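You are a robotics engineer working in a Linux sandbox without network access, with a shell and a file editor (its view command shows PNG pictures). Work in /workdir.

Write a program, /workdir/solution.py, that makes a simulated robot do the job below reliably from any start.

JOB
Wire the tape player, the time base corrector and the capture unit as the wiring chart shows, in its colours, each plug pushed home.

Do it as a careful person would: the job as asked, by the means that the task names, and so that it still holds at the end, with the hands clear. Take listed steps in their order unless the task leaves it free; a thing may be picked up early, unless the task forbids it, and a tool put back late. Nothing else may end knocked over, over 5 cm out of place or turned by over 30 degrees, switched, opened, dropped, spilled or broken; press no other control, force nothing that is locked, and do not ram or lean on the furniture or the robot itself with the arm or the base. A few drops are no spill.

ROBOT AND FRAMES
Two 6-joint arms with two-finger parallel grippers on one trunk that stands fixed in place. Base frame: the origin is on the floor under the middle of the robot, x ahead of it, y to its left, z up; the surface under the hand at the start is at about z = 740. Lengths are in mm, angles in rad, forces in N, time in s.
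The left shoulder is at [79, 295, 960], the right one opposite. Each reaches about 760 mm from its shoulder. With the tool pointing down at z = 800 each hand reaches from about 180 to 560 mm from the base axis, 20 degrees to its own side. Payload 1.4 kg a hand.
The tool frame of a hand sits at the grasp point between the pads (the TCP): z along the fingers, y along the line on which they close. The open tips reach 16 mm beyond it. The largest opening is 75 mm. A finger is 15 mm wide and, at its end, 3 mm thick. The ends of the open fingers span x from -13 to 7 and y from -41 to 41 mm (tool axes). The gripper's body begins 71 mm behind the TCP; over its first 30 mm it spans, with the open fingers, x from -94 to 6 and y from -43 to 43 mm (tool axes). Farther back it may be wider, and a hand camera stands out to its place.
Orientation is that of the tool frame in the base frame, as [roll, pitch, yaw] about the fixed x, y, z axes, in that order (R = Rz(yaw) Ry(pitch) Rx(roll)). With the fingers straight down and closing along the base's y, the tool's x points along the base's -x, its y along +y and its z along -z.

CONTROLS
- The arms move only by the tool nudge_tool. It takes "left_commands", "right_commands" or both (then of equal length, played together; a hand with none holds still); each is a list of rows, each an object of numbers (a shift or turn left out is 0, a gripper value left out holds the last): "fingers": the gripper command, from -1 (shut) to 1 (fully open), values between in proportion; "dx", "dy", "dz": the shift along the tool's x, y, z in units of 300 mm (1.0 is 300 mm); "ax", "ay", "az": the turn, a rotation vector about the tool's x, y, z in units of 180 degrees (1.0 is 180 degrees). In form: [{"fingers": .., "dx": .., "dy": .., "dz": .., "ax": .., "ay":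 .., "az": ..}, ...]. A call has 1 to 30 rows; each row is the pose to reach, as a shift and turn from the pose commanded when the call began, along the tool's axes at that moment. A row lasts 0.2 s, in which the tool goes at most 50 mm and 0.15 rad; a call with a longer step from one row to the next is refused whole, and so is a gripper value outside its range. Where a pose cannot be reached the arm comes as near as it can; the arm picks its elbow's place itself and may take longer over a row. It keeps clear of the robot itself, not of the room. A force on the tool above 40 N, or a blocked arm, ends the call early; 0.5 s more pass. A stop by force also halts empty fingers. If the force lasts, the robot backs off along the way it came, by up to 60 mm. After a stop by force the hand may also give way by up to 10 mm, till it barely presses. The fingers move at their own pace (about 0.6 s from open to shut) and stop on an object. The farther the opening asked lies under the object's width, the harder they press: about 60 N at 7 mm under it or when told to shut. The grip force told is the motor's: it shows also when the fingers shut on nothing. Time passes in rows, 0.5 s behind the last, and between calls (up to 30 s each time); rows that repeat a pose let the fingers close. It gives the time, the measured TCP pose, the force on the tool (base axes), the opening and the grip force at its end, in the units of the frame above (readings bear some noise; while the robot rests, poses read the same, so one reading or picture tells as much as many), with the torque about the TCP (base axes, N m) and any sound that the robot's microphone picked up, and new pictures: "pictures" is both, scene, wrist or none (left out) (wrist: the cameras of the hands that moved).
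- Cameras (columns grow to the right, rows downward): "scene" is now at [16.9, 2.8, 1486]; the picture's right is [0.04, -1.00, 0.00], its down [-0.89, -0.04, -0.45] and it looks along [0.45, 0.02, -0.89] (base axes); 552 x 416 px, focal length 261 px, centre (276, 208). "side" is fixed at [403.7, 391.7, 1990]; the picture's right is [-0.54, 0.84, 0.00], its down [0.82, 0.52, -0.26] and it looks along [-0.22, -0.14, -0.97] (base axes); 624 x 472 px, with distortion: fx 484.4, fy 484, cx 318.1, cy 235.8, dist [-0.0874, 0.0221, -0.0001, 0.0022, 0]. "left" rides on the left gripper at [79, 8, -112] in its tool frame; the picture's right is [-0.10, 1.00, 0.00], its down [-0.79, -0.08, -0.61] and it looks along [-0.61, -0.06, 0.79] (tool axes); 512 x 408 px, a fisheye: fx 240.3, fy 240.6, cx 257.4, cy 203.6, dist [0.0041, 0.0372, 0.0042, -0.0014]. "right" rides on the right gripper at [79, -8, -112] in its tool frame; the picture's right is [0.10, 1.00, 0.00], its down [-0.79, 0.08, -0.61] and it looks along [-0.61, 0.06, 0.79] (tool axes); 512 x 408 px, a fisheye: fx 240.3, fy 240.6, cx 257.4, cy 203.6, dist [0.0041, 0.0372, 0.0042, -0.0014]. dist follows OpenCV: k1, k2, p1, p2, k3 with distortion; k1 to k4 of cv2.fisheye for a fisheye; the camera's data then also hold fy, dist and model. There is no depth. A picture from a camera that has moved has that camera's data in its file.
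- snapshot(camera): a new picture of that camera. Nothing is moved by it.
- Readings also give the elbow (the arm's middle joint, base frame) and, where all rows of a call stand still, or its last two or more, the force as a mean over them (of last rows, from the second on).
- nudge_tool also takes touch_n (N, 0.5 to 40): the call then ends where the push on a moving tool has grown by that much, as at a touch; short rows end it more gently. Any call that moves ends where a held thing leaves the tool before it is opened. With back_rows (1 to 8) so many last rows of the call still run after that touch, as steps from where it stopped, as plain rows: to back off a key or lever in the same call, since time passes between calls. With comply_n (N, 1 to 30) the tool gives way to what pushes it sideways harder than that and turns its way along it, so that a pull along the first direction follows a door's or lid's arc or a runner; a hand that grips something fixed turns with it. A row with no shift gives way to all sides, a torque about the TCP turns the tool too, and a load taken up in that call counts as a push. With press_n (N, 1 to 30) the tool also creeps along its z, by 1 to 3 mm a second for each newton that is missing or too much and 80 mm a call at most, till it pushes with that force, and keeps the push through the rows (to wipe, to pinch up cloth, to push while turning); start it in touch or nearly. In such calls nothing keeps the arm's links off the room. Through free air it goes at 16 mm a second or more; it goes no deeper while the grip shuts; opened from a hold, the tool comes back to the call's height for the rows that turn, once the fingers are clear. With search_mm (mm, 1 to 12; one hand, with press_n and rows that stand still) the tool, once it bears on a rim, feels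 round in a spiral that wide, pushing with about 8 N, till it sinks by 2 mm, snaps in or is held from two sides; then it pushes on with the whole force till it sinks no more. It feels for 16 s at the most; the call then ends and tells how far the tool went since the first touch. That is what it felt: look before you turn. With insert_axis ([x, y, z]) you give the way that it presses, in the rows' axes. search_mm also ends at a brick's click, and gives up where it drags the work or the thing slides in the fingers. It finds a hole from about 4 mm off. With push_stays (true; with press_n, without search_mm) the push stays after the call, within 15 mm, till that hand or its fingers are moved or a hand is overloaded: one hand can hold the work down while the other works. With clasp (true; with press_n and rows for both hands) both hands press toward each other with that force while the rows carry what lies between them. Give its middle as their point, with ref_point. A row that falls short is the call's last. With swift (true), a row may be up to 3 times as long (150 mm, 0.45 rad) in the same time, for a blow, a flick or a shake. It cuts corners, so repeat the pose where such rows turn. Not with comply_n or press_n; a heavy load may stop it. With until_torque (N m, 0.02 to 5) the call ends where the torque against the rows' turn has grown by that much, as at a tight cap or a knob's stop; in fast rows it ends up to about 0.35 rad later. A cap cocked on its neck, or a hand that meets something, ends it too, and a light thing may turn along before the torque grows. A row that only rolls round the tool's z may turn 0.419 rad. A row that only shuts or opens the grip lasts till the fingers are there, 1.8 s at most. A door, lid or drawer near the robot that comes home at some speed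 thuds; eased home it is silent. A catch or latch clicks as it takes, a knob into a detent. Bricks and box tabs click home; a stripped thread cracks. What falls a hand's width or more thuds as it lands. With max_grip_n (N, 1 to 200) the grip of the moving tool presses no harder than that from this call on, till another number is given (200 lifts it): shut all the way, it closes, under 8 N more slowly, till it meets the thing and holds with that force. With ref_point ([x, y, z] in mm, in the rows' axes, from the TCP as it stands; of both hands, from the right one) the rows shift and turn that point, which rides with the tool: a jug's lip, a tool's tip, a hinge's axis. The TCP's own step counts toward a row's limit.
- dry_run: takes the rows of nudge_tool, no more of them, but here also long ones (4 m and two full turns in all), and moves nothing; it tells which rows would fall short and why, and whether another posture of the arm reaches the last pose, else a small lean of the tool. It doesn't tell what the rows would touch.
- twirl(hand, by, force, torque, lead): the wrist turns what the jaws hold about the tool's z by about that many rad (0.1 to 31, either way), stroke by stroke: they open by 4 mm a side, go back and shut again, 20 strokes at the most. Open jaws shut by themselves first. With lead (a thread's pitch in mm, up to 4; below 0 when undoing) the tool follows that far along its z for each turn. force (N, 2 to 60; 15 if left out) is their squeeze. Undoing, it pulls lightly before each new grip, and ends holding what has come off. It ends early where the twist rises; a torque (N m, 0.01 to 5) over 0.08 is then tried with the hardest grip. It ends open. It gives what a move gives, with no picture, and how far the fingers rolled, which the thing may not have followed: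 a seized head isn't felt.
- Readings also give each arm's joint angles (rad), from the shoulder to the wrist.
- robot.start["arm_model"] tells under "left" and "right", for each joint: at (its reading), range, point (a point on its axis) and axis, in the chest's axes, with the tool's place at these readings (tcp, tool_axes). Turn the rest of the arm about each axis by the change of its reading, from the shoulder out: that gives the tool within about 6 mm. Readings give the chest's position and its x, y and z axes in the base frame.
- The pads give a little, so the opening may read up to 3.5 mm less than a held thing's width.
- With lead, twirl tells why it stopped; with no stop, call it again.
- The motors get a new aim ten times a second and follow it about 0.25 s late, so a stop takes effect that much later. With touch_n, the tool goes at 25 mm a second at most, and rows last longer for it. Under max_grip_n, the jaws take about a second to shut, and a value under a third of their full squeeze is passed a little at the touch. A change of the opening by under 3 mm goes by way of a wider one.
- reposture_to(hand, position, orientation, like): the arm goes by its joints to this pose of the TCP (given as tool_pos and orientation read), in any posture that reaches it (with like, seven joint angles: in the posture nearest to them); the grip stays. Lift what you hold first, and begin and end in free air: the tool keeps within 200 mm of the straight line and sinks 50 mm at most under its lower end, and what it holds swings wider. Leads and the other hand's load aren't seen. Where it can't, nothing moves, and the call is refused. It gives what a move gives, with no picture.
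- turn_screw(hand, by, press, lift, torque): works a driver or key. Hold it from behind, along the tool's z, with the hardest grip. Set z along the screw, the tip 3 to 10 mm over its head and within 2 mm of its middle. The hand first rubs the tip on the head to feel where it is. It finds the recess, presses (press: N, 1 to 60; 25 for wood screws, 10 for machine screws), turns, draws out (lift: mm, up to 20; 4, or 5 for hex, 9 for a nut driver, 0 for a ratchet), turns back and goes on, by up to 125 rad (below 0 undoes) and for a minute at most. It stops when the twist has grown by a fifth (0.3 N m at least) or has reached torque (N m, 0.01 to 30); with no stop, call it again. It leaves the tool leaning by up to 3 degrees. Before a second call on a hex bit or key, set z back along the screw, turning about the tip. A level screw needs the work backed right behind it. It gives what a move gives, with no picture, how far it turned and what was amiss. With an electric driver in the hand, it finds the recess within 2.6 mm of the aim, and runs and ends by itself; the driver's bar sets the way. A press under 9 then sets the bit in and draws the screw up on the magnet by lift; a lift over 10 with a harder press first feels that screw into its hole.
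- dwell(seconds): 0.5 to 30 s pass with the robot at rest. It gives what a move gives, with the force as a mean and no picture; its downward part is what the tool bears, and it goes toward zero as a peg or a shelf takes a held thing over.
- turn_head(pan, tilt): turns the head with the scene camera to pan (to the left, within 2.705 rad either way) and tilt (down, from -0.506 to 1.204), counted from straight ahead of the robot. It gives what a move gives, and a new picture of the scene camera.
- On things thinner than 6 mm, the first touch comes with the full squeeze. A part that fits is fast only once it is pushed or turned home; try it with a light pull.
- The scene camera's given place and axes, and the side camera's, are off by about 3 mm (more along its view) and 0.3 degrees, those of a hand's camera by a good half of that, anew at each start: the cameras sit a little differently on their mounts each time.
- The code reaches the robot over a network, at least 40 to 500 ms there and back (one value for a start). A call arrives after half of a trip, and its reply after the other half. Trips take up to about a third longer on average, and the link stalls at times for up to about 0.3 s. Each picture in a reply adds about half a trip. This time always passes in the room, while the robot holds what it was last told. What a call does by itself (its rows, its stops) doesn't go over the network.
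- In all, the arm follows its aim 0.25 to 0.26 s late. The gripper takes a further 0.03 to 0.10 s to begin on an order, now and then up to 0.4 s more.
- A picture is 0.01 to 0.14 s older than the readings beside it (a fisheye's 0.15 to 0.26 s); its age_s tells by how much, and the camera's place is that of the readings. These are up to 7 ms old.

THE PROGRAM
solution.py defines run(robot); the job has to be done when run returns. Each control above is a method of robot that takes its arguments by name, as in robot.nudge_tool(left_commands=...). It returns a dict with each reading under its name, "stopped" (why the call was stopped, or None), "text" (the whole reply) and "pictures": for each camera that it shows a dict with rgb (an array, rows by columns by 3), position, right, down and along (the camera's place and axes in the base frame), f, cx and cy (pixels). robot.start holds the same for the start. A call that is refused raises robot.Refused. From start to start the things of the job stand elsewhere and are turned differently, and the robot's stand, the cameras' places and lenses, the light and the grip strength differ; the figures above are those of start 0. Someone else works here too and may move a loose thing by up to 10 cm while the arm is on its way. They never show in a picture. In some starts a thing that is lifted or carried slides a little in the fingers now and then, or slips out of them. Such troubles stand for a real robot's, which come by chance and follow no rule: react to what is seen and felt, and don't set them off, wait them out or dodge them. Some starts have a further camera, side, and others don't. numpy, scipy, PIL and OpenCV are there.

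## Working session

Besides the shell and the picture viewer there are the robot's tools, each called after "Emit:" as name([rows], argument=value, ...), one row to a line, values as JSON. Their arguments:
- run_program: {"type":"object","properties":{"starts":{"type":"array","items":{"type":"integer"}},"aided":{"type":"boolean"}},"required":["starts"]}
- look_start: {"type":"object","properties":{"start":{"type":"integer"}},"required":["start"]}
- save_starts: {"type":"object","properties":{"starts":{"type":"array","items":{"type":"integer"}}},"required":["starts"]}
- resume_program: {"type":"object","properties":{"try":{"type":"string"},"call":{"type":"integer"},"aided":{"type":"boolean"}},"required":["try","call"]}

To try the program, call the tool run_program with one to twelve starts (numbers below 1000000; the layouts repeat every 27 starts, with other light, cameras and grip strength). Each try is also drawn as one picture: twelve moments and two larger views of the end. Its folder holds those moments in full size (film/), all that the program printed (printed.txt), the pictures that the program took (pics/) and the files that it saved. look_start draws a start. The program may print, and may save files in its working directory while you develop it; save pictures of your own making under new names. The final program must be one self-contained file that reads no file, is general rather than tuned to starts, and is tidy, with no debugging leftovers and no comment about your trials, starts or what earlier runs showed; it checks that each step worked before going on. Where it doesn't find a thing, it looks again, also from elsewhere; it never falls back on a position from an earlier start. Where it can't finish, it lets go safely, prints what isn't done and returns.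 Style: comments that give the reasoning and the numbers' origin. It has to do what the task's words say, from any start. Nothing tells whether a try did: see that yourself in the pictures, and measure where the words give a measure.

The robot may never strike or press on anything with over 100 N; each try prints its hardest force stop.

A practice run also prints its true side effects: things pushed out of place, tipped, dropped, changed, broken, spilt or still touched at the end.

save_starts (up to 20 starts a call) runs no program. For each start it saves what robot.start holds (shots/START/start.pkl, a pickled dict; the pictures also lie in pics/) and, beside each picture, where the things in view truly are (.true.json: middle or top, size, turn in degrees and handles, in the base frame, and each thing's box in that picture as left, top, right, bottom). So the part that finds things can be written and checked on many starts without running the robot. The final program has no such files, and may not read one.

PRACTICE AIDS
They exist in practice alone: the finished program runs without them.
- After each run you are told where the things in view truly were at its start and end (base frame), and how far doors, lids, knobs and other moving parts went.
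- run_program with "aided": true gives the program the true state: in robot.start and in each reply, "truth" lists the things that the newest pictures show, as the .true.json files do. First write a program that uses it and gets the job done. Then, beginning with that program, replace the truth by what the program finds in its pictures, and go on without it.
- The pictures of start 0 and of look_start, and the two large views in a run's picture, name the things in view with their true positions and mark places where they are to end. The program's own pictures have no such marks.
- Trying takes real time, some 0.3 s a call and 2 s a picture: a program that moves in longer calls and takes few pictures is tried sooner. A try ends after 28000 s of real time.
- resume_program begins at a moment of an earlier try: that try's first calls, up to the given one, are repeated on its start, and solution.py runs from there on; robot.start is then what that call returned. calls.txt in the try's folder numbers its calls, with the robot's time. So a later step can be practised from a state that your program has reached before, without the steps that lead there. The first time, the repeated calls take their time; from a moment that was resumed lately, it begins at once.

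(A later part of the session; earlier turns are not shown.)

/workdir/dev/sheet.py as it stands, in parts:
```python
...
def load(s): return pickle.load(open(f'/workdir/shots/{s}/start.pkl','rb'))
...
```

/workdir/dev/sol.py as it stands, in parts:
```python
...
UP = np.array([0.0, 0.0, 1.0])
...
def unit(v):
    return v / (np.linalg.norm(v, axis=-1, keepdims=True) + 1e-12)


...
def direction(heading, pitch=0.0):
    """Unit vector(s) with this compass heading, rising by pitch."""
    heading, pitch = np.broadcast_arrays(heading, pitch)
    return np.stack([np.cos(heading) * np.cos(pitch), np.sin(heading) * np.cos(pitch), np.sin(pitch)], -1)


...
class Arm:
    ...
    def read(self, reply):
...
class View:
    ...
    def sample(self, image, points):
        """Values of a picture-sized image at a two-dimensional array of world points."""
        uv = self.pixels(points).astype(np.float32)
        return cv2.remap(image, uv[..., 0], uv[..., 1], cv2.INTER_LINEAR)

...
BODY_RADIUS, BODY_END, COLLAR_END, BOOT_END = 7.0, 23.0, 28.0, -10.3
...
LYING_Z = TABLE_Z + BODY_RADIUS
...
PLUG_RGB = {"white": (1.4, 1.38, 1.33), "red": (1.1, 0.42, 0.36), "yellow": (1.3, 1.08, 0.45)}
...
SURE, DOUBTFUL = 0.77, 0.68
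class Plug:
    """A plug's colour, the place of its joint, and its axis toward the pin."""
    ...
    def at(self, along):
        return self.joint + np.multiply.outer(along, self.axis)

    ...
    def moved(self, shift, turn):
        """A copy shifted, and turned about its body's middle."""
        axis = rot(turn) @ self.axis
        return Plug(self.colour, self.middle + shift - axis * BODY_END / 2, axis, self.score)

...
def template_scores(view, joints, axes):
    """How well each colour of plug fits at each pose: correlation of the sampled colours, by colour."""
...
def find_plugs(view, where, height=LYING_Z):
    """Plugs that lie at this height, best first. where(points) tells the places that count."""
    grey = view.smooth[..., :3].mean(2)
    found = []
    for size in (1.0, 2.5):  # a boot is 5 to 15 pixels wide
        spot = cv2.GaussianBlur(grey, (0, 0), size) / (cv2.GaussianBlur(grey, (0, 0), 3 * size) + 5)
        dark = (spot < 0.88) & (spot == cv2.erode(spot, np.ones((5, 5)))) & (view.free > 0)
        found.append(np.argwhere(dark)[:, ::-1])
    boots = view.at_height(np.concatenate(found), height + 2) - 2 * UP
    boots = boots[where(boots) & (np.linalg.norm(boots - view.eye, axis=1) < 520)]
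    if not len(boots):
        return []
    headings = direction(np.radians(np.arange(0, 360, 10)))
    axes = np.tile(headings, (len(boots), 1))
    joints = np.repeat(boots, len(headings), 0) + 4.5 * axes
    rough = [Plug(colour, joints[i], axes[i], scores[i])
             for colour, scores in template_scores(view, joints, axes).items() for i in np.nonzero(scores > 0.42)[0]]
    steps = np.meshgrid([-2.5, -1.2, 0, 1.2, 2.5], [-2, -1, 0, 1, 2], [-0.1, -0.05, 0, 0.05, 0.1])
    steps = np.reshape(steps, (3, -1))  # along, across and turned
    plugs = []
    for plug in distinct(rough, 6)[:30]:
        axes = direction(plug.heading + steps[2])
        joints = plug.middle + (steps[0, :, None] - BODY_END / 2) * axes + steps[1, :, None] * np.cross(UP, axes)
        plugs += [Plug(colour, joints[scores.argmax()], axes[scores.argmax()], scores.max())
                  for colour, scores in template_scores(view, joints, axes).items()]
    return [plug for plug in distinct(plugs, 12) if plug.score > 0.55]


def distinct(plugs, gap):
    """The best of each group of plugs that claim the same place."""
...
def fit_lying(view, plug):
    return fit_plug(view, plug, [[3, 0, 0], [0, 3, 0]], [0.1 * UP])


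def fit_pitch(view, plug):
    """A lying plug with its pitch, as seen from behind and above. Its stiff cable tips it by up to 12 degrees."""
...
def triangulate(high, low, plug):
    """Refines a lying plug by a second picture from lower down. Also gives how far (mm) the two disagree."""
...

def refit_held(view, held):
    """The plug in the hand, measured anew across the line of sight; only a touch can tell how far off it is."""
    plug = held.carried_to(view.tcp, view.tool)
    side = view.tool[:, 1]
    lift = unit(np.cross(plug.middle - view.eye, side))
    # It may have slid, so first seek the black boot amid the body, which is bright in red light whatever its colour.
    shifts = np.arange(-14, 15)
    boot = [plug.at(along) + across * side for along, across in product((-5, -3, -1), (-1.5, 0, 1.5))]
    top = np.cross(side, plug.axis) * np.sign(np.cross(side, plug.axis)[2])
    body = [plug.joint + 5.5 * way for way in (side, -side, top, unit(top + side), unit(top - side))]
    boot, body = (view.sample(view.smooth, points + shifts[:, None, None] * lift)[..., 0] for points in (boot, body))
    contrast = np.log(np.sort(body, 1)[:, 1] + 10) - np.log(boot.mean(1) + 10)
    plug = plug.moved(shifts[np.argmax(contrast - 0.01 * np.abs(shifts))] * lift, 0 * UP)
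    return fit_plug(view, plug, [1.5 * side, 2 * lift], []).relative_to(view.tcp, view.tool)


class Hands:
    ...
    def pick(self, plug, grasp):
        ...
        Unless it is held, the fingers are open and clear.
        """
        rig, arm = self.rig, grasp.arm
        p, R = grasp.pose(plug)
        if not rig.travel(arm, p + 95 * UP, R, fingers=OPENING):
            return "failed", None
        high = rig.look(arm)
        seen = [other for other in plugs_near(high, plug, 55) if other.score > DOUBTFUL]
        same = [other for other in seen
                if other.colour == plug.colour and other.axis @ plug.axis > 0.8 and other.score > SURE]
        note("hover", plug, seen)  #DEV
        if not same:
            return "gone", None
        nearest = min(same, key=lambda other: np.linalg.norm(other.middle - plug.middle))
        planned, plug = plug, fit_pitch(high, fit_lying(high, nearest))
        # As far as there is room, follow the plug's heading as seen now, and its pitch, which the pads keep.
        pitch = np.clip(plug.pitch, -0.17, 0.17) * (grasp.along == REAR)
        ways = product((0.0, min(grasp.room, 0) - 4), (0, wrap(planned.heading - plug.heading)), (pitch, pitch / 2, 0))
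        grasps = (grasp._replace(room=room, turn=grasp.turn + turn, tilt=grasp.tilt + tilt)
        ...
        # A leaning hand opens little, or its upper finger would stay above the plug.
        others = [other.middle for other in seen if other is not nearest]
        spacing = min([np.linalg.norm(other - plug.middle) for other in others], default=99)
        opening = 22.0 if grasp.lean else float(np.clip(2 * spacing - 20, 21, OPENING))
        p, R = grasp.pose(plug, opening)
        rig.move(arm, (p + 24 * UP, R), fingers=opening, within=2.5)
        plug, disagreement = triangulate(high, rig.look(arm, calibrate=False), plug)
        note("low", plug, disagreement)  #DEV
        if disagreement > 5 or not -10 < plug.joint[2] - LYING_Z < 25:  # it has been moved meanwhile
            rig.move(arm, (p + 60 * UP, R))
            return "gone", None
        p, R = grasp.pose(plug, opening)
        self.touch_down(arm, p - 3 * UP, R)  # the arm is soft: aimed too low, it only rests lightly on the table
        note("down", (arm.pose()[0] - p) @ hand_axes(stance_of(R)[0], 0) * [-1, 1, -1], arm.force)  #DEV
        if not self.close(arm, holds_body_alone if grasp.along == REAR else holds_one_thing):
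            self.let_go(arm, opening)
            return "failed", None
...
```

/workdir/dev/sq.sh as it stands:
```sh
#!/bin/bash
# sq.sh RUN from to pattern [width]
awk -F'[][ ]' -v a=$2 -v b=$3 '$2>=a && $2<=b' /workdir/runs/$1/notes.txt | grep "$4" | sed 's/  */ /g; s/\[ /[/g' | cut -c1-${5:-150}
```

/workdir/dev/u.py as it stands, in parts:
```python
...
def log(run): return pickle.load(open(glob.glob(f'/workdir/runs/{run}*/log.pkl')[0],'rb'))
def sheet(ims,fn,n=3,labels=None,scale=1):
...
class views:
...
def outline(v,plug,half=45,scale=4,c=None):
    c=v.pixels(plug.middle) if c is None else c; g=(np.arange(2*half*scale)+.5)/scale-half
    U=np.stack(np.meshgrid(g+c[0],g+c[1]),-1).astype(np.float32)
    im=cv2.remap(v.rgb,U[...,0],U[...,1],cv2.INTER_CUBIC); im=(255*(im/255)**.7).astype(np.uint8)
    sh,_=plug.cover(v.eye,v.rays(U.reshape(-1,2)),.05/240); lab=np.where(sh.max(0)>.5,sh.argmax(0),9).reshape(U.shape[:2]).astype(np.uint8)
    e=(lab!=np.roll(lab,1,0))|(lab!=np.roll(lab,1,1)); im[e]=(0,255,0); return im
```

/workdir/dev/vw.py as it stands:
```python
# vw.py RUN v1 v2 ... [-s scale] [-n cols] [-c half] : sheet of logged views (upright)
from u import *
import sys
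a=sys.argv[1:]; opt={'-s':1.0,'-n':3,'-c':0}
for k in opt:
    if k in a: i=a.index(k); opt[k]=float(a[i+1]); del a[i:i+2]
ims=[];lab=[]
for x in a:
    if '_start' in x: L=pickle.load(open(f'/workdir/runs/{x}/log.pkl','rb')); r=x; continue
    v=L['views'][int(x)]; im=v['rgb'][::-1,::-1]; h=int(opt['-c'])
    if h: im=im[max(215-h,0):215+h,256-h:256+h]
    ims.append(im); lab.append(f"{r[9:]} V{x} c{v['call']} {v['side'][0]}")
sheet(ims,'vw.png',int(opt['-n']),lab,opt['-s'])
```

```bash
cd /workdir/dev; sed -n 1,124p parts/40_plug.py; sed -n 163,229p parts/40_plug.py
```

```text
# ---------------------------------------------------------------- plugs

# Measured in close pictures, in mm along a plug from the joint of boot and body.
BODY_RADIUS, BODY_END, COLLAR_END, BOOT_END = 7.0, 23.0, 28.0, -10.3
PINS = {"white": (29.0, 3.1), "red": (29.0, 3.1), "yellow": (9.5, 2.8)}  # length and radius
LYING_Z = TABLE_Z + BODY_RADIUS
# Colours relative to the grey table's.
PLUG_RGB = {"white": (1.4, 1.38, 1.33), "red": (1.1, 0.42, 0.36), "yellow": (1.3, 1.08, 0.45)}
BOOT_RGB, METAL_RGB = (0.3, 0.3, 0.3), (0.8, 0.78, 0.75)
# Template scores: a plug in plain view gets 0.8 to 0.95; crossing cables and socket rings get up to 0.76.
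SURE, DOUBTFUL = 0.77, 0.68


class Plug:
    """A plug's colour, the place of its joint, and its axis toward the pin."""

    def __init__(self, colour, joint, axis, score=0.0):
        self.colour, self.joint, self.axis, self.score = colour, np.array(joint, float), unit(np.array(axis)), score
        self.length = COLLAR_END + PINS[colour][0]

    def at(self, along):
        return self.joint + np.multiply.outer(along, self.axis)

    @property
    def middle(self):
        return self.at(BODY_END / 2)

    @property
    def tip(self):
        return self.at(self.length)

    @property
    def heading(self):
        return heading_of(self.axis)

    @property
    def pitch(self):
        return float(np.arcsin(self.axis[2]))

    def moved(self, shift, turn):
        """A copy shifted, and turned about its body's middle."""
        axis = rot(turn) @ self.axis
        return Plug(self.colour, self.middle + shift - axis * BODY_END / 2, axis, self.score)

    def relative_to(self, p, R):
        """The same plug in the axes of a tool at this pose."""
        return Plug(self.colour, (self.joint - p) @ R, self.axis @ R)

    def carried_to(self, p, R):
        """The inverse of relative_to()."""
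        return Plug(self.colour, p + R @ self.joint, R @ self.axis)

    def parts(self):
        """Cylinders from the cable to the tip: material, from, to, radius. The body's back is a disc of its own."""
        pin = PINS[self.colour][1]
        return [(0, BOOT_END - 6, BOOT_END, 2.0), (1, BOOT_END, -5, 3.15), (1, -5, 0, 3.85), (2, 0, 0, BODY_RADIUS),
                (3, 0, BODY_END, BODY_RADIUS), (4, BODY_END, COLLAR_END, 6.6),
                (5, COLLAR_END, self.length - 2.5, pin), (5, self.length - 2.5, self.length - 0.7, 0.7 * pin)]

    def cover(self, eye, rays, blur):
        """For each ray, how much it shows of each material, and its offset from the axis."""
        cos = rays @ self.axis
        sin = np.sqrt(np.maximum(1 - cos ** 2, 1e-4))
        start = eye - self.joint
        across = rays @ np.cross(start, self.axis) / sin
        reach = (cos * (start @ self.axis) - rays @ start) / sin ** 2
        along = start @ self.axis + reach * cos
        soft = 0.6 * blur * np.clip(reach, 50, 900)
        shown = np.zeros((6, len(rays)))
        for material, a, b, radius in self.parts()[::1 if start @ self.axis > 0 else -1]:  # far to near
            # A slanting ray runs some way along the axis while it is inside the cylinder.
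            run = np.sqrt(np.maximum(radius ** 2 - across ** 2, 0)) * np.abs(cos) / sin
            inside = (expit((radius - np.abs(across)) / soft) * expit((along + run - a) * sin / soft)
                      * expit((b - along + run) * sin / soft))
            shown *= 1 - inside
            shown[material] += inside
        return shown, across
    def __repr__(self):  #DEV
        return f"<{self.colour} {self.joint.round(1)} h{np.degrees(self.heading):.1f} p{np.degrees(np.arcsin(self.axis[2])):.1f} s{self.score:.2f}>"  #DEV


def plug_template(colour):
    """Sample points (along, across, toward the camera) and the colours expected there."""
    body, table = PLUG_RGB[colour], (0.95, 0.95, 0.95)
    groups = [((-7, -5.5, -4, -2.5), (-1.5, -0.5, 0.5, 1.5), 3, BOOT_RGB),
              ((3, 7, 12, 17, 21), (-4, -1.5, 1.5, 4), 6, body),
              ((-17, -15, -13), (0,), 2, np.add(body, table) / 2),
              ((26, 28, 31, 34), (-1, 1), 3, METAL_RGB),
              ((-8, -5), (-9, 9), 0, table),
              ((3, 9, 15, 21, 27), (-10.5, 10.5), 0, table),
              ((34, 38), (-6.5, 6.5), 0, table)]
    points = [(a, w, lift) for along, across, lift, _ in groups for a in along for w in across]
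    colours = [rgb for along, across, _, rgb in groups for _ in range(len(along) * len(across))]
    return np.array(points, float), np.array(colours)


def template_scores(view, joints, axes):
    """How well each colour of plug fits at each pose: correlation of the sampled colours, by colour."""
    points, _ = plug_template("red")
    across = unit(np.cross(axes, view.eye - joints))
    world = joints[:, None] + points @ np.stack([axes, across, np.cross(across, axes)], 1)
    samples = np.concatenate([view.sample(view.smooth, part) for part in np.array_split(world, len(world) // 9999 + 1)])
    free = samples[..., 3]
    table = np.median(samples[:, points[:, 2] == 0, :3], axis=1, keepdims=True) + 5
    seen = samples[..., :3] / table

    def features(rgb):
        # Brightness is soft-clipped, so that one very dark or bright sample cannot carry the score.
        grey = rgb.mean(-1, keepdims=True)
        light = np.tanh(2 * (grey - 1))
        light = 0.6 * (light - light.mean(-2, keepdims=True))
        return np.concatenate([light, rgb - grey], -1).reshape(*rgb.shape[:-2], -1)

    seen, scores = features(seen), {}
    size = np.linalg.norm(seen, axis=1)
    for colour in PLUG_RGB:
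        wanted = features(plug_template(colour)[1])
        # Faint patterns count less; so does a plug that the fingers hide.
        scores[colour] = seen @ unit(wanted) / np.hypot(size, 0.15 * np.linalg.norm(wanted)) * (free.mean(1) > 0.8)
    return scores


def misfit(plug, patch, blur):
    """Renders a plug into a patch of a picture, and gives what that leaves unexplained.

    The colours of the parts and of the ground are fitted, so the light doesn't matter.
    """
    view, rays, rgb, ground = patch
    shown, across = plug.cover(view.eye, rays, blur / view.focal[0])
    side = np.clip(across / BODY_RADIUS, -1, 1)
    plastic = shown[0] + 0.72 * shown[2] + shown[3]  # the back is in shade
    shading = [shown[0], shown[2], shown[3] * side, shown[3] * side ** 2, shown[4] * side]
    basis = np.vstack([plastic, shown[[1, 4, 5]], (1 - shown.sum(0)) * ground, shading]).T
    ridge = np.diag([1e-3] * (basis.shape[1] - 5) + [0.1 * len(rays)] * 2 + [0.01 * len(rays)] * 3)
    colours = np.linalg.solve(basis.T @ basis + ridge, basis.T @ rgb)
    return np.vstack([np.sqrt(ridge) @ colours, basis @ colours - rgb]).ravel() / 0.25


def fit_plug(view, plug, free_shifts, free_turns):
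    """Refines a plug in a picture. The free shifts and turns are each as long as the error expected that way."""
    shifts, turns = np.reshape(free_shifts, (-1, 3)), np.reshape(free_turns, (-1, 3))

    def posed(x):
        return plug.moved(x[:len(shifts)] @ shifts, x[len(shifts):] @ turns)

    x = np.zeros(len(shifts) + len(turns))
    for blur, margin in ((2.0, 5), (1.0, 3), (0.8, 3)):
        patch = view.patch(posed(x), margin)
        for _ in range(4 if patch else 0):
            miss, *nudged = [np.r_[y, misfit(posed(y), patch, blur)] for y in [x, *(x + 0.01 * np.eye(len(x)))]]
            jac = (np.array(nudged) - miss).T / 0.01
            x = x - np.linalg.solve(jac.T @ jac, jac.T @ miss)
    return posed(x)


def fit_lying(view, plug):
    return fit_plug(view, plug, [[3, 0, 0], [0, 3, 0]], [0.1 * UP])


def fit_pitch(view, plug):
    """A lying plug with its pitch, as seen from behind and above. Its stiff cable tips it by up to 12 degrees."""
    def pitched(pitch, lift=0.0):
        return Plug(plug.colour, plug.joint + lift * across_sight, direction(plug.heading, pitch), plug.score)

    across_sight = unit(np.cross(np.cross(plug.axis, UP), plug.joint - view.eye))
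    patch = view.patch(pitched(0.25), 5)
    trials = [pitched(*trial) for trial in product(np.radians(np.arange(-14, 23, 2)), (-2, -1, 0, 1, 2))]
    best = min(trials, key=lambda trial: np.linalg.norm(misfit(trial, patch, 1.0))) if patch else plug
    # Nose down, it rests on its collar.
    height = LYING_Z + COLLAR_END * max(-best.axis[2], 0)
    return fit_lying(view, best.moved(view.at_height(view.pixels(best.joint), height) - best.joint, 0 * UP))


def triangulate(high, low, plug):
    """Refines a lying plug by a second picture from lower down. Also gives how far (mm) the two disagree."""
    first = plug
    for _ in range(2):
        fits = [fit_lying(view, plug) for view in (high, low)]
        # Each fit slides along its line of sight if the assumed height changes.
        slopes = [(fit.middle - view.eye) / (fit.middle[2] - view.eye[2]) for fit, view in zip(fits, (high, low))]
        closing, gap = slopes[0] - slopes[1], fits[1].middle - fits[0].middle
        rise = closing @ gap / (closing @ closing)
        plug = fits[1].moved(rise * slopes[1], wrap(fits[0].heading - fits[1].heading) * UP)
    # Each line of sight is good to some 1.5 mm, and the table gives the height to 1.7 mm; hence
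    # a weighted mean of both, unless the plug clearly rests on something higher.
    shift, side = first.middle - plug.middle, unit(np.cross(plug.axis, UP))
    spread = 1.5 / np.linalg.norm(closing)
    share = min(spread ** 2 / (spread ** 2 + 1.7 ** 2), 1.75 * spread / (abs(shift[2]) + 1e-6))
    return plug.moved(share * (shift - (shift @ side) * side), 0 * UP), np.linalg.norm(gap - rise * closing)
```

```bash
cd /workdir/dev; ./sq.sh 021_start10 238 330 "look\|hover\|PLAN" 200 | cut -c1-190; ./sq.sh 021_start0 305 330 "look\|hover\|PLAN" 200 | cut -c1-190;  ./sq.sh 028_start59 245 258 "look\|hover\|PLAN" 200 | cut -c1-190; ./sq.sh 020_start36 396 412 "look\|hover\|PLAN" 200 | cut -c1-190
```

```text
[239 523s] look left 7 tcp [354.73 81.65 897.93] V39
[241 528s] look left 3 tcp [347.6 109.66 898.84] V40
[241 528s] PLAN 1 <red [439.1 -236.8 747. ] h-70.9 p0.0 s0.80> [564. 42.] right [0. 35. 10.] 11.50 <red [357.3 222.9 747. ] h64.7 p0.0 s0.00> room 6.00 HOIST
[245 541s] look right 4 tcp [437.8 -242.09 854.38] V41
[245 541s] hover <red [439.1 -236.8 747. ] h-70.9 p0.0 s0.80> [<red [424.5 -251.4 747. ] h92.9 p0.0 s0.86>, <red [448.3 -261.3 747. ] h100.0 p0.0 s0.85>, <white [426.1 -276. 747. ] h-34.3 p0
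[250 556s] look left 7 tcp [358.86 81.8 902.05] V42
[252 561s] look left 3 tcp [345.17 109.48 900.98] V43
[252 561s] PLAN 1 <red [439.3 -237.3 747. ] h-70.8 p0.0 s0.80> [564. 41.] right [0. 35. 10.] 11.50 <red [357.2 223. 747. ] h64.7 p0.0 s0.00> room 6.00 HOIST
[256 574s] look right 4 tcp [441.43 -244.25 856.24] V44
[256 574s] hover <red [439.3 -237.3 747. ] h-70.8 p0.0 s0.80> [<red [424.6 -251.3 747. ] h92.9 p0.0 s0.86>, <red [448.2 -261.1 747. ] h105.7 p0.0 s0.86>]
[261 588s] look left 7 tcp [358.64 81.31 901.28] V45
[265 602s] look right 3 tcp [353. -227.84 901.42] V46
[268 614s] look left 4 tcp [346.7 116.16 899.73] V47
[268 614s] PLAN 1 <red [426.3 -250.1 747. ] h93.2 p0.0 s0.84> [555. 59.] right [0. 35. 0.] 11.50 <red [357.2 223. 747. ] h64.7 p0.0 s0.00> room 6.00 HOIST
[272 627s] look right 0 tcp [429.05 -248.22 855.74] V48
[272 627s] hover <red [426.3 -250.1 747. ] h93.2 p0.0 s0.84> [<red [421.5 -253.7 747. ] h82.9 p0.0 s0.81>, <red [445.4 -264.9 747. ] h94.3 p0.0 s0.78>]
[274 630s] look right 0 tcp [422.98 -248.08 781.82] V49
[283 647s] look right 0 tcp [430.63 -245.46 755.18] V50
[291 667s] look left 7 tcp [356.74 81.12 899.53] V51
[293 673s] look left 3 tcp [346.07 109.96 902.64] V52
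[293 673s] PLAN 1 <red [403.9 -230.7 747. ] h-71.5 p0.0 s0.87> [558. 77.] right [0. 35. 0.] 11.50 <red [357.2 223. 747. ] h64.7 p0.0 s0.00> room 6.00 HOIST
[297 686s] look right 4 tcp [405.01 -238.86 852.55] V53
[297 686s] hover <red [403.9 -230.7 747. ] h-71.5 p0.0 s0.87> [<red [411.9 -254. 747. ] h112.9 p0.0 s0.88>, <red [459.5 -233.8 747. ] h-75.7 p0.0 s0.82>, <white [447.9 -207.2 747. ] h-164.3 
[302 700s] look left 7 tcp [358.53 84.58 900.89] V54
[304 704s] look left 3 tcp [346.19 111.11 900.12] V55
[304 704s] PLAN 1 <red [403.8 -231.1 747. ] h-71.3 p0.0 s0.88> [558. 77.] right [0. 35. 0.] 11.50 <red [357.2 222.9 747. ] h64.7 p0.0 s0.00> room 6.00 HOIST
[308 717s] look right 4 tcp [406.64 -238.7 854.11] V56
[308 717s] hover <red [403.8 -231.1 747. ] h-71.3 p0.0 s0.88> [<red [411.7 -254.1 747. ] h112.9 p0.0 s0.88>, <red [455.7 -237. 747. ] h-62.9 p0.0 s0.83>, <white [447.3 -209.4 747. ] h-174.3 
[313 731s] look left 7 tcp [356.17 81.87 899.57] V57
[315 736s] look left 3 tcp [344.56 110.54 901.57] V58
[315 736s] PLAN 1 <red [460.9 -233.7 747. ] h-80.4 p0.0 s0.83> [561. 22.] right [0. 35. 18.] 11.50 <red [357.3 222.9 747. ] h64.7 p0.0 s0.00> room 6.00 HOIST
[319 749s] look right 3 tcp [458.39 -238.05 858.35] V59
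[319 749s] hover <red [460.9 -233.7 747. ] h-80.4 p0.0 s0.83> [<red [412.7 -253.3 747. ] h112.9 p0.0 s0.90>, <red [466.2 -258.4 747. ] h102.9 p0.0 s0.88>, <white [497.2 -287. 747. ] h-160.0 
[324 764s] look left 7 tcp [358.9 82.18 901.58] V60
[326 769s] look left 3 tcp [345.88 109.62 902.26] V61
[326 769s] PLAN 1 <red [461.5 -233.9 747. ] h-80.2 p0.0 s0.81> [561. 21.] right [0. 35. 18.] -12.00 <red [357.4 247.9 747. ] h64.7 p0.0 s0.00> room 6.00 HOIST
[330 782s] look right 4 tcp [455.55 -216.19 859.19] V62
[330 782s] hover <red [461.5 -233.9 747. ] h-80.2 p0.0 s0.81> [<red [412.8 -253.4 747. ] h112.9 p0.0 s0.89>, <red [462.7 -233.7 747. ] h-84.3 p0.0 s0.84>, <white [449.7 -209. 747. ] h-160.0 
[306 739s] look right 5 tcp [300.82 -216.76 901.18] V46
[309 756s] look left 3 tcp [307.81 150.87 899.88] V47
[309 756s] PLAN 1 <red [335.2 -115.1 747. ] h72.1 p0.0 s0.82> [418. 100.] right [0. 35. 0.] 11.50 <red [305.3 228.2 747. ] h65.6 p0.0 s0.00> room 6.00 HOIST
[313 769s] look right 4 tcp [336.74 -114.75 851.4 ] V48
[313 769s] hover <red [335.2 -115.1 747. ] h72.1 p0.0 s0.82> [<red [293.2 -113.2 747. ] h-114.3 p0.0 s0.86>, <red [342.7 -94.8 747. ] h-110.0 p0.0 s0.84>]
[316 778s] look right 4 tcp [303.37 -214.19 901.13] V49
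[319 793s] look left 3 tcp [301.62 147.83 902.57] V50
[319 793s] PLAN 1 <red [335.1 -115.2 747. ] h72.3 p0.0 s0.82> [418. 100.] right [0. 35. 0.] 11.50 <red [305.4 227.9 747. ] h65.6 p0.0 s0.00> room 6.00 HOIST
[323 807s] look right 4 tcp [337.6 -114.51 851.52] V51
[323 807s] hover <red [335.1 -115.2 747. ] h72.3 p0.0 s0.82> [<red [292.2 -113. 747. ] h-104.3 p0.0 s0.88>, <red [341. -94.1 747. ] h-107.1 p0.0 s0.83>]
[326 815s] look right 5 tcp [303.46 -216. 901.07] V52
[329 830s] look left 0 tcp [293.63 145.9 906.41] V53
[329 830s] PLAN 1 <red [292. -113. 747.] h-108.1 p0.0 s0.91> [437. 150.] right [25. -8. 0.] 11.50 <red [285. -272.4 747. ] h-64.5 p0.0 s0.00> room 6.00 HOIST
[246 507s] look right 0 tcp [240.13 -282.23 899.99] V39
[249 518s] look left 5 tcp [283.06 94.72 900.47] V40
[249 518s] PLAN 1 <red [442.2 -289.9 747. ] h-129.9 p0.0 s0.90> [614. -6.] right [25. 15. 0.] 11.50 <red [343.3 100.3 747. ] h35.0 p0.0 s0.00> room 6.00 HOIST
[253 532s] look right 0 tcp [436.5 -299.23 855.03] V41
[253 532s] hover <red [442.2 -289.9 747. ] h-129.9 p0.0 s0.90> [<red [413. -248.7 747. ] h-134.3 p0.0 s0.90>, <white [401.9 -282.4 747. ] h-57.1 p0.0 s0.74>, <red [448.9 -297.3 747. ] h-147.
[256 540s] look right 5 tcp [287.97 -216.14 899.73] V42
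[397 839s] look left 4 tcp [402.64 359.08 896.73] V60
[399 846s] look left 3 tcp [399.52 13.45 903.51] V61
[399 846s] PLAN 7 <white [517.1 334.1 747. ] h109.7 p0.0 s0.86> [23. 23.] left [0. -8. -18.] 11.50 <white [380.4 23.5 747. ] h-65.2 p0.0 s0.00> room 6.00 HOIST
[402 855s] look left 0 tcp [507.36 349.08 860.91] V62
[402 855s] hover <white [517.1 334.1 747. ] h109.7 p0.0 s0.86> [<red [512.2 326.9 747. ] h-2.9 p0.0 s0.80>, <white [569.6 340.4 747. ] h-2.9 p0.0 s0.75>, <white [501.5 375.1 747. ] h140.0 p0
[405 863s] look left 3 tcp [396.94 358.49 899.74] V63
[407 872s] look left 0 tcp [393.66 19.83 902.13] V64
[407 872s] PLAN 7 <white [516.7 333.8 747. ] h102.4 p0.0 s0.83> [23. 22.] left [-20. 35. -18.] 44.00 <white [404.7 -151.6 747. ] h-65.2 p0.0 s0.00> room 6.00 HOIST
[410 881s] look left 0 tcp [502.72 364.26 855.42] V65
[410 881s] hover <white [516.7 333.8 747. ] h102.4 p0.0 s0.83> [<white [505.6 375.1 747. ] h60.0 p0.0 s0.80>, <white [518. 337.7 747. ] h107.1 p0.0 s0.75>, <red [551.7 331.3 747. ] h165.7 p0
```

```bash
cd /workdir/dev; python vw.py 021_start10 41 53 46 021_start0 46 48 028_start59 41 020_start36 62 65 -n 4 -s 1.6 -c 140
```

```text
(no output)
```

View /workdir/dev/v/vw.png

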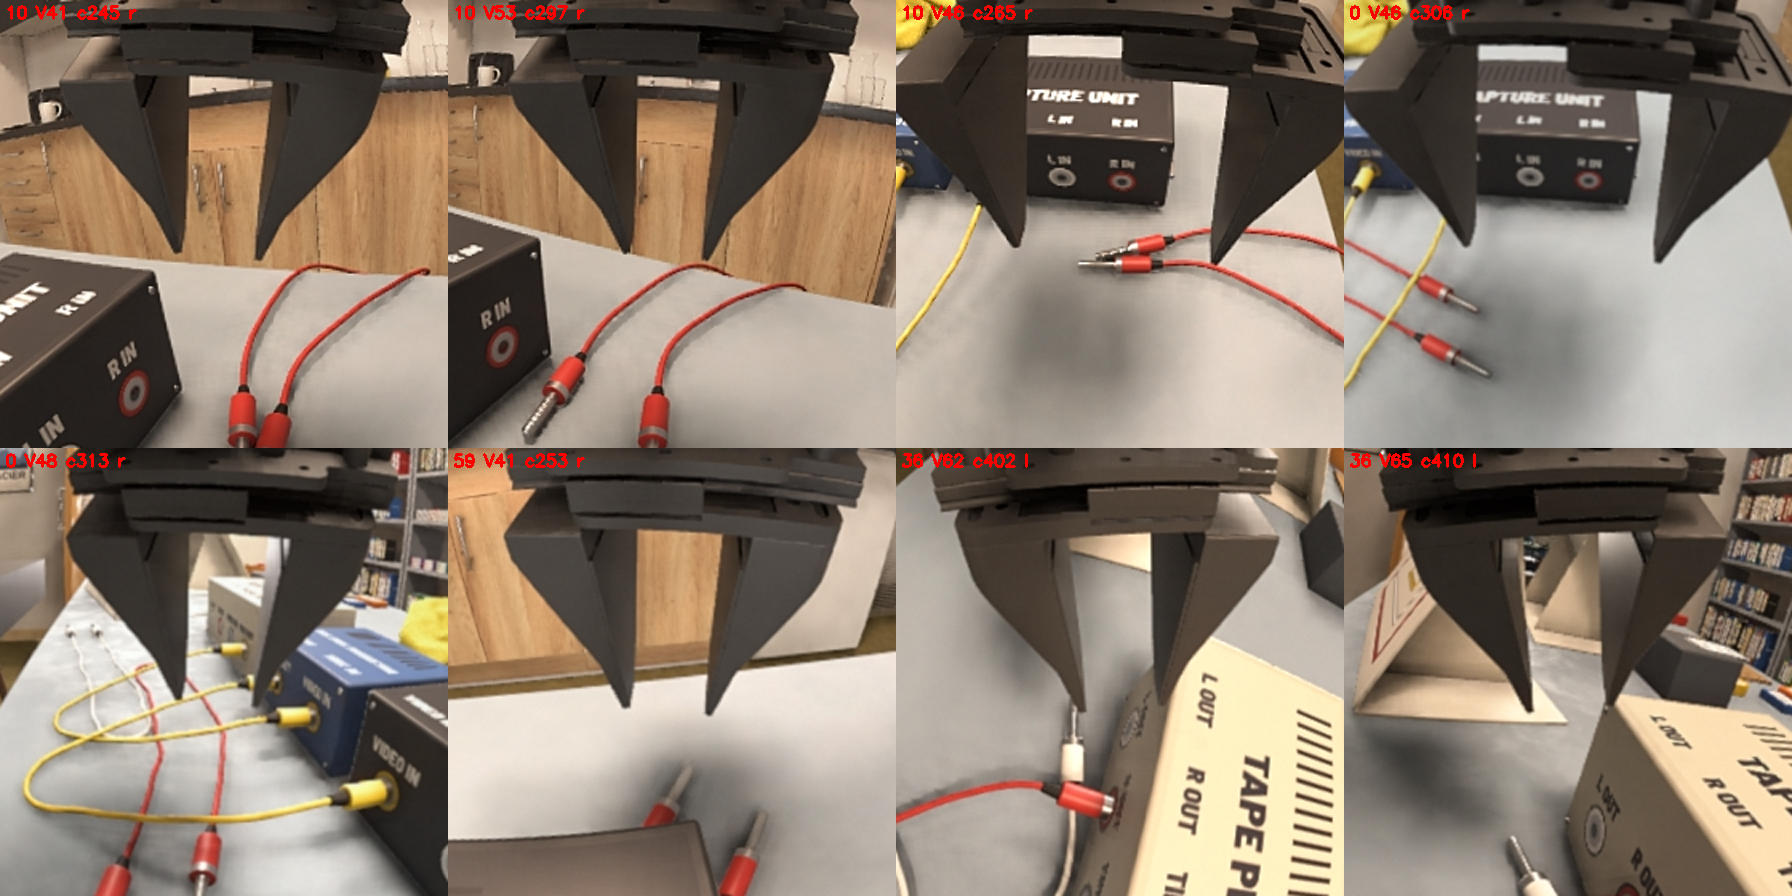

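```bash
cd /workdir/dev; cat > d1.py <<'E'
from u import *
import sol
from sol import *
def best(v,mid,h,col):
    st=np.reshape(np.meshgrid(np.arange(-6,6.1,1),np.arange(-3,3.1,1),np.arange(-.4,.41,.05)),(3,-1))
    ax=direction(h+st[2]); j=mid+(st[0,:,None]-11.5)*ax+st[1,:,None]*np.cross(UP,ax)
    s=template_scores(v,j,ax)[col]; return Plug(col,j[s.argmax()],ax[s.argmax()],s.max())
ims=[]
for r,vs in (('021_start0',(46,49,52)),('021_start10',(38,46,50+1-1))):
    L=pickle.load(open(f'/workdir/runs/{r}/log.pkl','rb')); V=views(L)
    for i in vs:
        v=V[i]
        if v.width<70: continue
        for p in find_plugs(v,lambda p:(p[:,0]<470)&(p[:,0]>200))[:8]:
            if p.colour=='red' and p.score>.7:
                a,b=best(v,p.middle,p.heading,'red'),best(v,p.middle,p.heading+np.pi,'red')
                print(r,i,p,a,b); ims.append(outline(v,p,30,5))
sheet(ims,'vw.png',5)
E
python d1.py
```

```text
021_start0 46 <red [ 293.1 -112.5  747. ] h-112.9 p0.0 s0.91> <red [ 293.1 -112.5  747. ] h-112.9 p0.0 s0.91> <red [ 281.2 -131.9  747. ] h49.9 p0.0 s0.89>
021_start0 46 <red [ 332.3 -117.8  747. ] h65.7 p0.0 s0.82> <red [ 332.3 -117.8  747. ] h65.7 p0.0 s0.82> <red [339.6 -98.2 747. ] h-105.7 p0.0 s0.71>
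021_start0 49 <red [ 292.8 -112.5  747. ] h-110.0 p0.0 s0.91> <red [ 292.8 -112.5  747. ] h-110.0 p0.0 s0.91> <red [ 283.  -135.5  747. ] h64.3 p0.0 s0.88>
021_start0 49 <red [ 334.4 -118.3  747. ] h74.3 p0.0 s0.82> <red [ 331.3 -117.   747. ] h62.8 p0.0 s0.84> <red [340.8 -97.3 747. ] h-108.6 p0.0 s0.73>
021_start0 52 <red [ 292.1 -112.6  747. ] h-110.0 p0.0 s0.91> <red [ 292.1 -112.6  747. ] h-110.0 p0.0 s0.91> <red [ 280.8 -132.2  747. ] h49.9 p0.0 s0.88>
021_start0 52 <red [ 331.4 -117.5  747. ] h62.9 p0.0 s0.83> <red [ 332.8 -117.   747. ] h68.6 p0.0 s0.83> <red [341.  -97.6 747. ] h-108.5 p0.0 s0.72>
021_start10 46 <red [ 424.6 -251.8  747. ] h82.9 p0.0 s0.84> <red [ 424.6 -251.8  747. ] h82.9 p0.0 s0.84> <red [ 429.1 -230.2  747. ] h-117.2 p0.0 s0.79>
021_start10 46 <red [ 447.5 -259.7  747. ] h112.9 p0.0 s0.83> <red [ 447.3 -261.2  747. ] h95.7 p0.0 s0.85> <red [ 436.5 -238.4  747. ] h-58.5 p0.0 s0.77>
```

View /workdir/dev/v/vw.png

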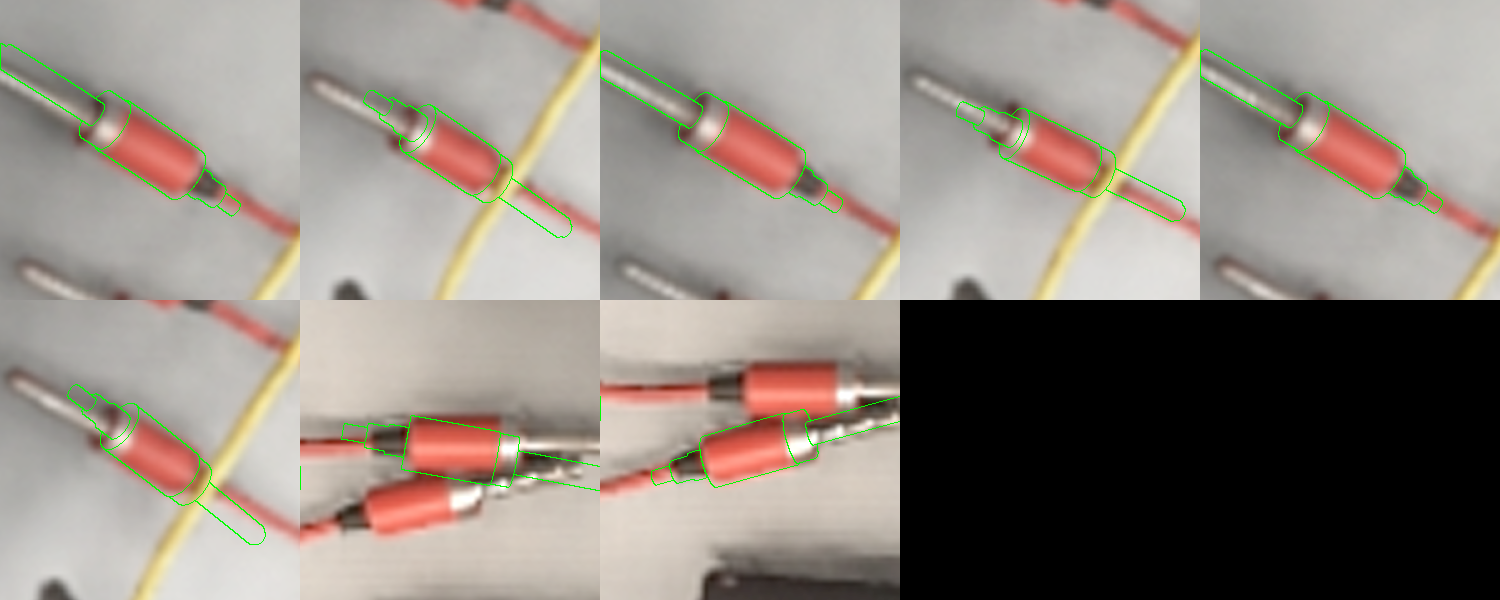

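```bash
cd /workdir/dev; cat > d2.py <<'E'
from u import *
import sol,re,sys
from sol import *
pat=r'<(\w+) \[\s*(\S+)\s+(\S+)\s+\S+\s*\] h(\S+) p\S+ s(\S+)>'
def tints(view,plug):
    along, across = np.meshgrid(np.arange(13, 26, 2.0), np.arange(-6, 7.0))
    hue=np.log(PLUG_RGB[plug.colour]); hue=unit(hue-hue.mean()) if plug.colour!='white' else unit(np.ones(3)); o=[]
    for way in (-1,1):
        pts=plug.at(BODY_END/2+way*(BODY_END/2+along))+across[...,None]*np.cross(UP,plug.axis)
        t=np.log(view.sample(view.smooth,pts)[...,:3]+10)@hue
        o.append(np.median(t.max(0)-np.median(t,0)))
    return o
out=[]
for d in sorted(glob.glob('/workdir/runs/019_*')+glob.glob('/workdir/runs/02[018]_*')):
    L=pickle.load(open(d+'/log.pkl','rb')); V=views(L); n=None
    for l in L['notes']:
        if '] look' in l: n=int(l.split(' V')[-1])
        if '] survey' in l or '] hover' in l:
            P=re.findall(pat,l)[('] hover' in l):]
            P=[Plug(c,[float(x),float(y),747],direction(np.radians(float(h))),float(s)) for c,x,y,h,s in P if float(s)>.77]
            if P:
                v=V[n]
                for p in P:
                    t=tints(v,p); out.append((d.split('/')[-1],n,p.colour,p.score,'hover' in l,*t,outline(v,p,40,2) if t[1]>t[0]+.03 else None))
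    del L,V
pickle.dump(out,open('d2.pkl','wb'))
E
time python d2.py; python - <<'E'
from u import *
o=pickle.load(open('d2.pkl','rb'))
for c in ('red','yellow','white'):
    a=np.array([x[5:7] for x in o if x[2]==c]); print(c,len(a),'cable',np.percentile(a[:,0],[1,5,25,50,95]),'pin',np.percentile(a[:,1],[5,50,75,95,99]))
    print([(x[0][:3]+x[0][9:],x[1],x[3],round(float(x[5]),2),round(float(x[6]),2)) for x in o if x[2]==c and x[7] is not None][:45] if c!='white' else sum(x[7] is not None for x in o if x[2]==c))
S=[x for x in o if x[2]!='white' and x[7] is not None]; S.sort(key=lambda x:x[5]-x[6])
sheet([x[7] for x in S[:60]],'vw.png',12,['%.2f %.2f'%x[5:7] for x in S[:60]])
E
```

```text
red 507 cable [0.01 0.02 0.34 0.53 0.81] pin [0.01 0.04 0.06 0.16 0.48]
[('01932', 47, 0.82, 0.03, 0.28), ('01932', 53, 0.89, 0.0, 0.07), ('02031', 57, 0.86, 0.01, 0.05), ('02031', 57, 0.84, 0.0, 0.08), ('02031', 61, 0.93, 0.01, 0.05), ('02031', 61, 0.92, 0.01, 0.04), ('02036', 29, 0.8, 0.07, 0.39), ('02053', 22, 0.83, 0.06, 0.44), ('0210', 46, 0.82, 0.02, 0.32), ('0210', 49, 0.82, 0.02, 0.31), ('0210', 52, 0.83, 0.06, 0.36), ('0210', 66, 0.78, 0.03, 0.48), ('02110', 18, 0.88, 0.06, 0.73), ('02110', 39, 0.8, 0.05, 0.24), ('02110', 42, 0.8, 0.14, 0.23), ('02110', 42, 0.79, 0.02, 0.24), ('02110', 45, 0.81, 0.03, 0.25), ('02110', 45, 0.78, 0.03, 0.22), ('02110', 51, 0.87, 0.01, 0.24), ('02110', 51, 0.82, 0.02, 0.19), ('02110', 53, 0.82, 0.06, 0.55), ('02110', 54, 0.88, 0.01, 0.23), ('02110', 54, 0.83, 0.04, 0.17), ('02110', 56, 0.83, 0.04, 0.66), ('02110', 57, 0.88, 0.02, 0.24), ('02110', 57, 0.83, 0.03, 0.18), ('02110', 60, 0.88, 0.02, 0.24), ('02110', 60, 0.81, 0.02, 0.16), ('02110', 62, 0.84, 0.05, 0.59), ('0214', 46, 0.86, 0.01, 0.07), ('0214', 46, 0.84, 0.0, 0.08), ('0215', 84, 0.79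, 0.02, 0.08), ('0215', 85, 0.81, 0.01, 0.48), ('0215', 94, 0.79, 0.01, 0.23), ('02858', 33, 0.84, 0.01, 0.1), ('02858', 33, 0.81, 0.01, 0.07), ('02858', 37, 0.89, 0.01, 0.05), ('02859', 41, 0.9, 0.0, 0.05)]
yellow 757 cable [0.12 0.2  0.33 0.44 0.83] pin [0.   0.   0.01 0.12 0.37]
[('01944', 24, 0.82, 0.41, 0.51), ('0219', 29, 0.89, 0.38, 0.45), ('0219', 231, 0.83, 0.22, 0.3)]
white 488 cable [0.01 0.03 0.28 0.51 0.86] pin [0.03 0.25 0.43 0.73 0.94]
82
real	0m11.686s
user	0m8.182s
sys	0m3.023s
```

View /workdir/dev/v/vw.png

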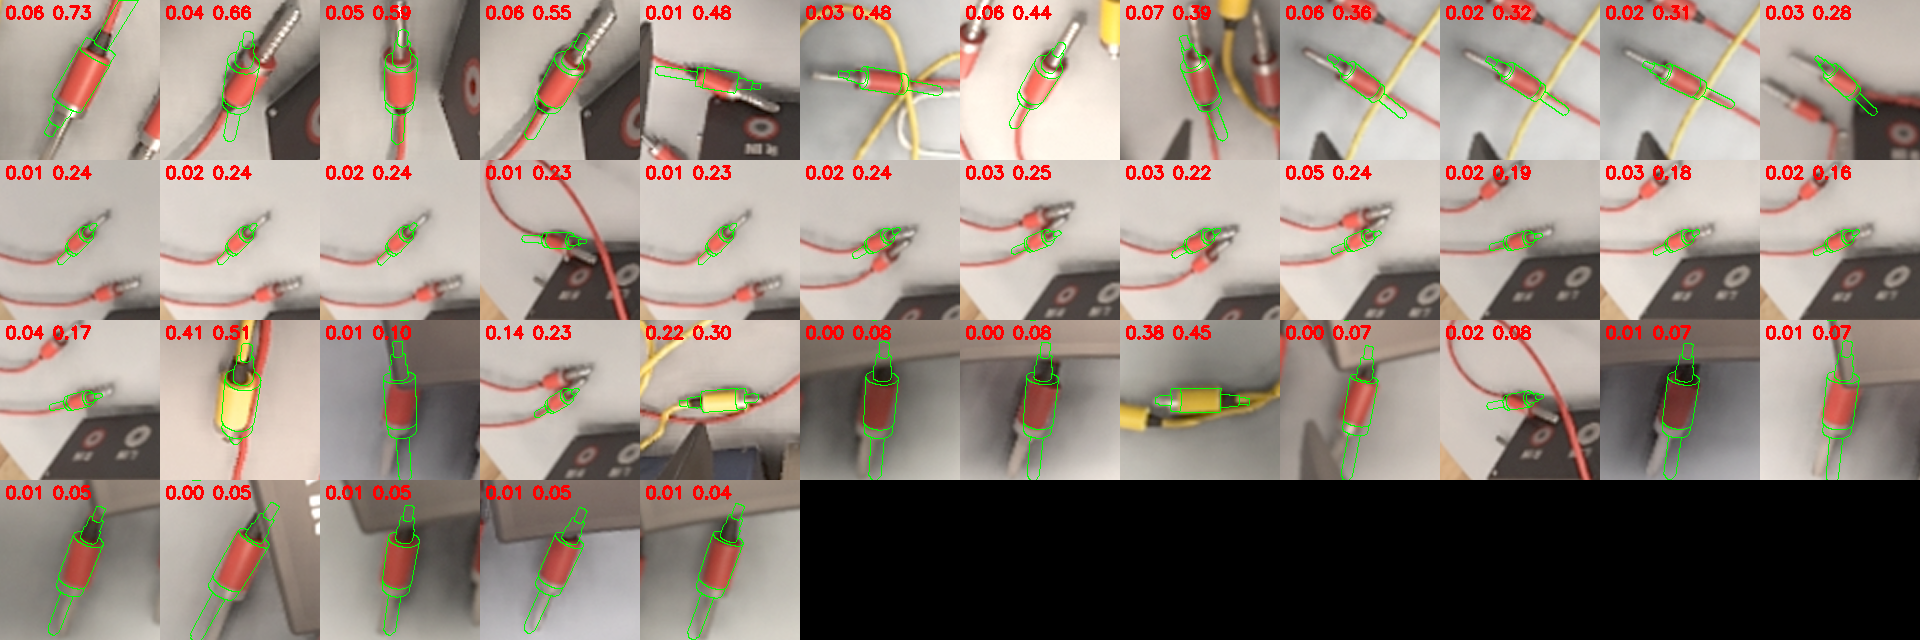

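```bash
cd /workdir/dev; python - <<'E'
def sub(f,a,b):
    s=open(f).read(); assert s.count(a)==1,(f,a,s.count(a)); open(f,'w').write(s.replace(a,b))
P='parts/40_plug.py'
sub(P,'''    return [plug for plug in distinct(plugs, 12) if plug.score > 0.55]
''','''    return [right_way_round(view, plug) for plug in distinct(plugs, 12) if plug.score > 0.55]


def right_way_round(view, plug):
    """The dark pin of a red plug can pass for its boot; so see at which end the red cable leaves."""
    if plug.colour != "red":
        return plug
    along, across = np.meshgrid(np.arange(25, 38, 2.0), np.arange(-6, 7.0))  # from the middle: just beyond a boot
    tints = []
    for way in (-1, 1):
        strip = plug.at(BODY_END / 2 + way * along) + across[..., None] * np.cross(UP, plug.axis)
        redness = np.log(view.sample(view.smooth, strip)[..., :3] + 10) @ unit(np.array([2, -1, -1]))
        tints.append(np.median(redness.max(0) - np.median(redness, 0)))  # 0.2 to 0.8 for a cable, under 0.1 for a pin
    return plug.moved(0, np.pi * UP) if tints[1] > tints[0] + 0.12 else plug
''')
sub(P,'''    # a weighted mean of both, unless the plug clearly rests on something higher.
''','''    # a weighted mean of both, unless the plug clearly rests on something higher. It can only seem
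    # lower than the table by the arm's own error, which is 8 mm at most.
''')
sub(P,'''    return plug.moved(share * (shift''','''    share = max(share, 1 - 8 / max(shift[2], 8))
    return plug.moved(share * (shift''')
H='parts/60_hands.py'
sub(H,'''def refit_held(''','''def confirms(seen, planned):
    """Whether a close picture shows the plug planned for. A weak sighting will do where the first one was strong."""
    in_place = np.linalg.norm(seen.middle - planned.middle) < 8
    score = max(seen.score, in_place * (seen.score + planned.score) / 2)
    return seen.colour == planned.colour and seen.axis @ planned.axis > 0.8 and score > SURE


def refit_held(''')
sub(H,'''        same = [other for other in seen
                if other.colour == plug.colour and other.axis @ plug.axis > 0.8 and other.score > SURE]
''','''        same = [other for other in seen if confirms(other, plug)]
''')
sub(H,"if disagreement > 5 or not -10 < plug.joint[2] - LYING_Z < 25:","if disagreement > 5 or plug.joint[2] > LYING_Z + 25:")
E
python build.py --lib; cat > d3.py <<'E'
from u import *
import sol,re,sys
from sol import *
pat=r'<(\w+) \[\s*(\S+)\s+(\S+)\s+\S+\s*\] h(\S+) p\S+ s(\S+)>'
ims=[];lab=[];tot=0
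for d in sorted(glob.glob('/workdir/runs/01[6789]_*')+glob.glob('/workdir/runs/02[018]_*')):
    if not os.path.exists(d+'/log.pkl'): continue
    L=pickle.load(open(d+'/log.pkl','rb')); V=views(L); n=None
    for l in L['notes']:
        if '] look' in l: n=int(l.split(' V')[-1])
        if '] survey' in l or '] hover' in l:
            P=re.findall(pat,l)[('] hover' in l):]
            P=[Plug(c,[float(x),float(y),747],direction(np.radians(float(h))),float(s)) for c,x,y,h,s in P if float(s)>.72 and c=='red']
            if P:
                v=V[n]
                for p in P:
                    q=right_way_round(v,p); tot+=1
                    if q is not p: ims.append(outline(v,fit_lying(v,q),40,2)); lab.append('%s %.2f'%(d.split('/')[-1].replace('_start','-')[1:],p.score))
    del L,V
print(tot,len(ims)); sheet(ims[:72],'vw.png',12,lab)
L=pickle.load(open('/workdir/runs/019_start44/log.pkl','rb')); V=views(L)
for a,p in ((54,(292.5,147.5,-42.9)),(57,(291.8,148,-42.9)),(60,(268.1,259.7,-45.7)),(63,(268.8,259.3,-45.7))):
    pl=fit_pitch(V[a],fit_lying(V[a],Plug('white',[*p[:2],747],direction(np.radians(p[2]))))); print(pl,*triangulate(V[a],V[a+1],pl))
E
python d3.py
```

```text
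881 42
<white [292.9 147.1 748. ] h-35.5 p-2.0 s0.00> <white [289.6 145.3 741.7] h-34.5 p-2.0 s0.00> 0.0038355110863383026
<white [293. 147. 747.] h-34.5 p0.0 s0.00> <white [291.5 144.8 746.7] h-34.0 p0.0 s0.00> 0.286542756000919
<white [268.1 258.3 747. ] h-53.2 p4.0 s0.00> <white [270.  259.7 746.8] h-52.7 p4.0 s0.00> 0.360439852286331
<white [268.3 258.5 747. ] h-52.6 p2.0 s0.00> <white [268.  258.3 747.1] h-53.0 p2.0 s0.00> 0.022493067342138115
```

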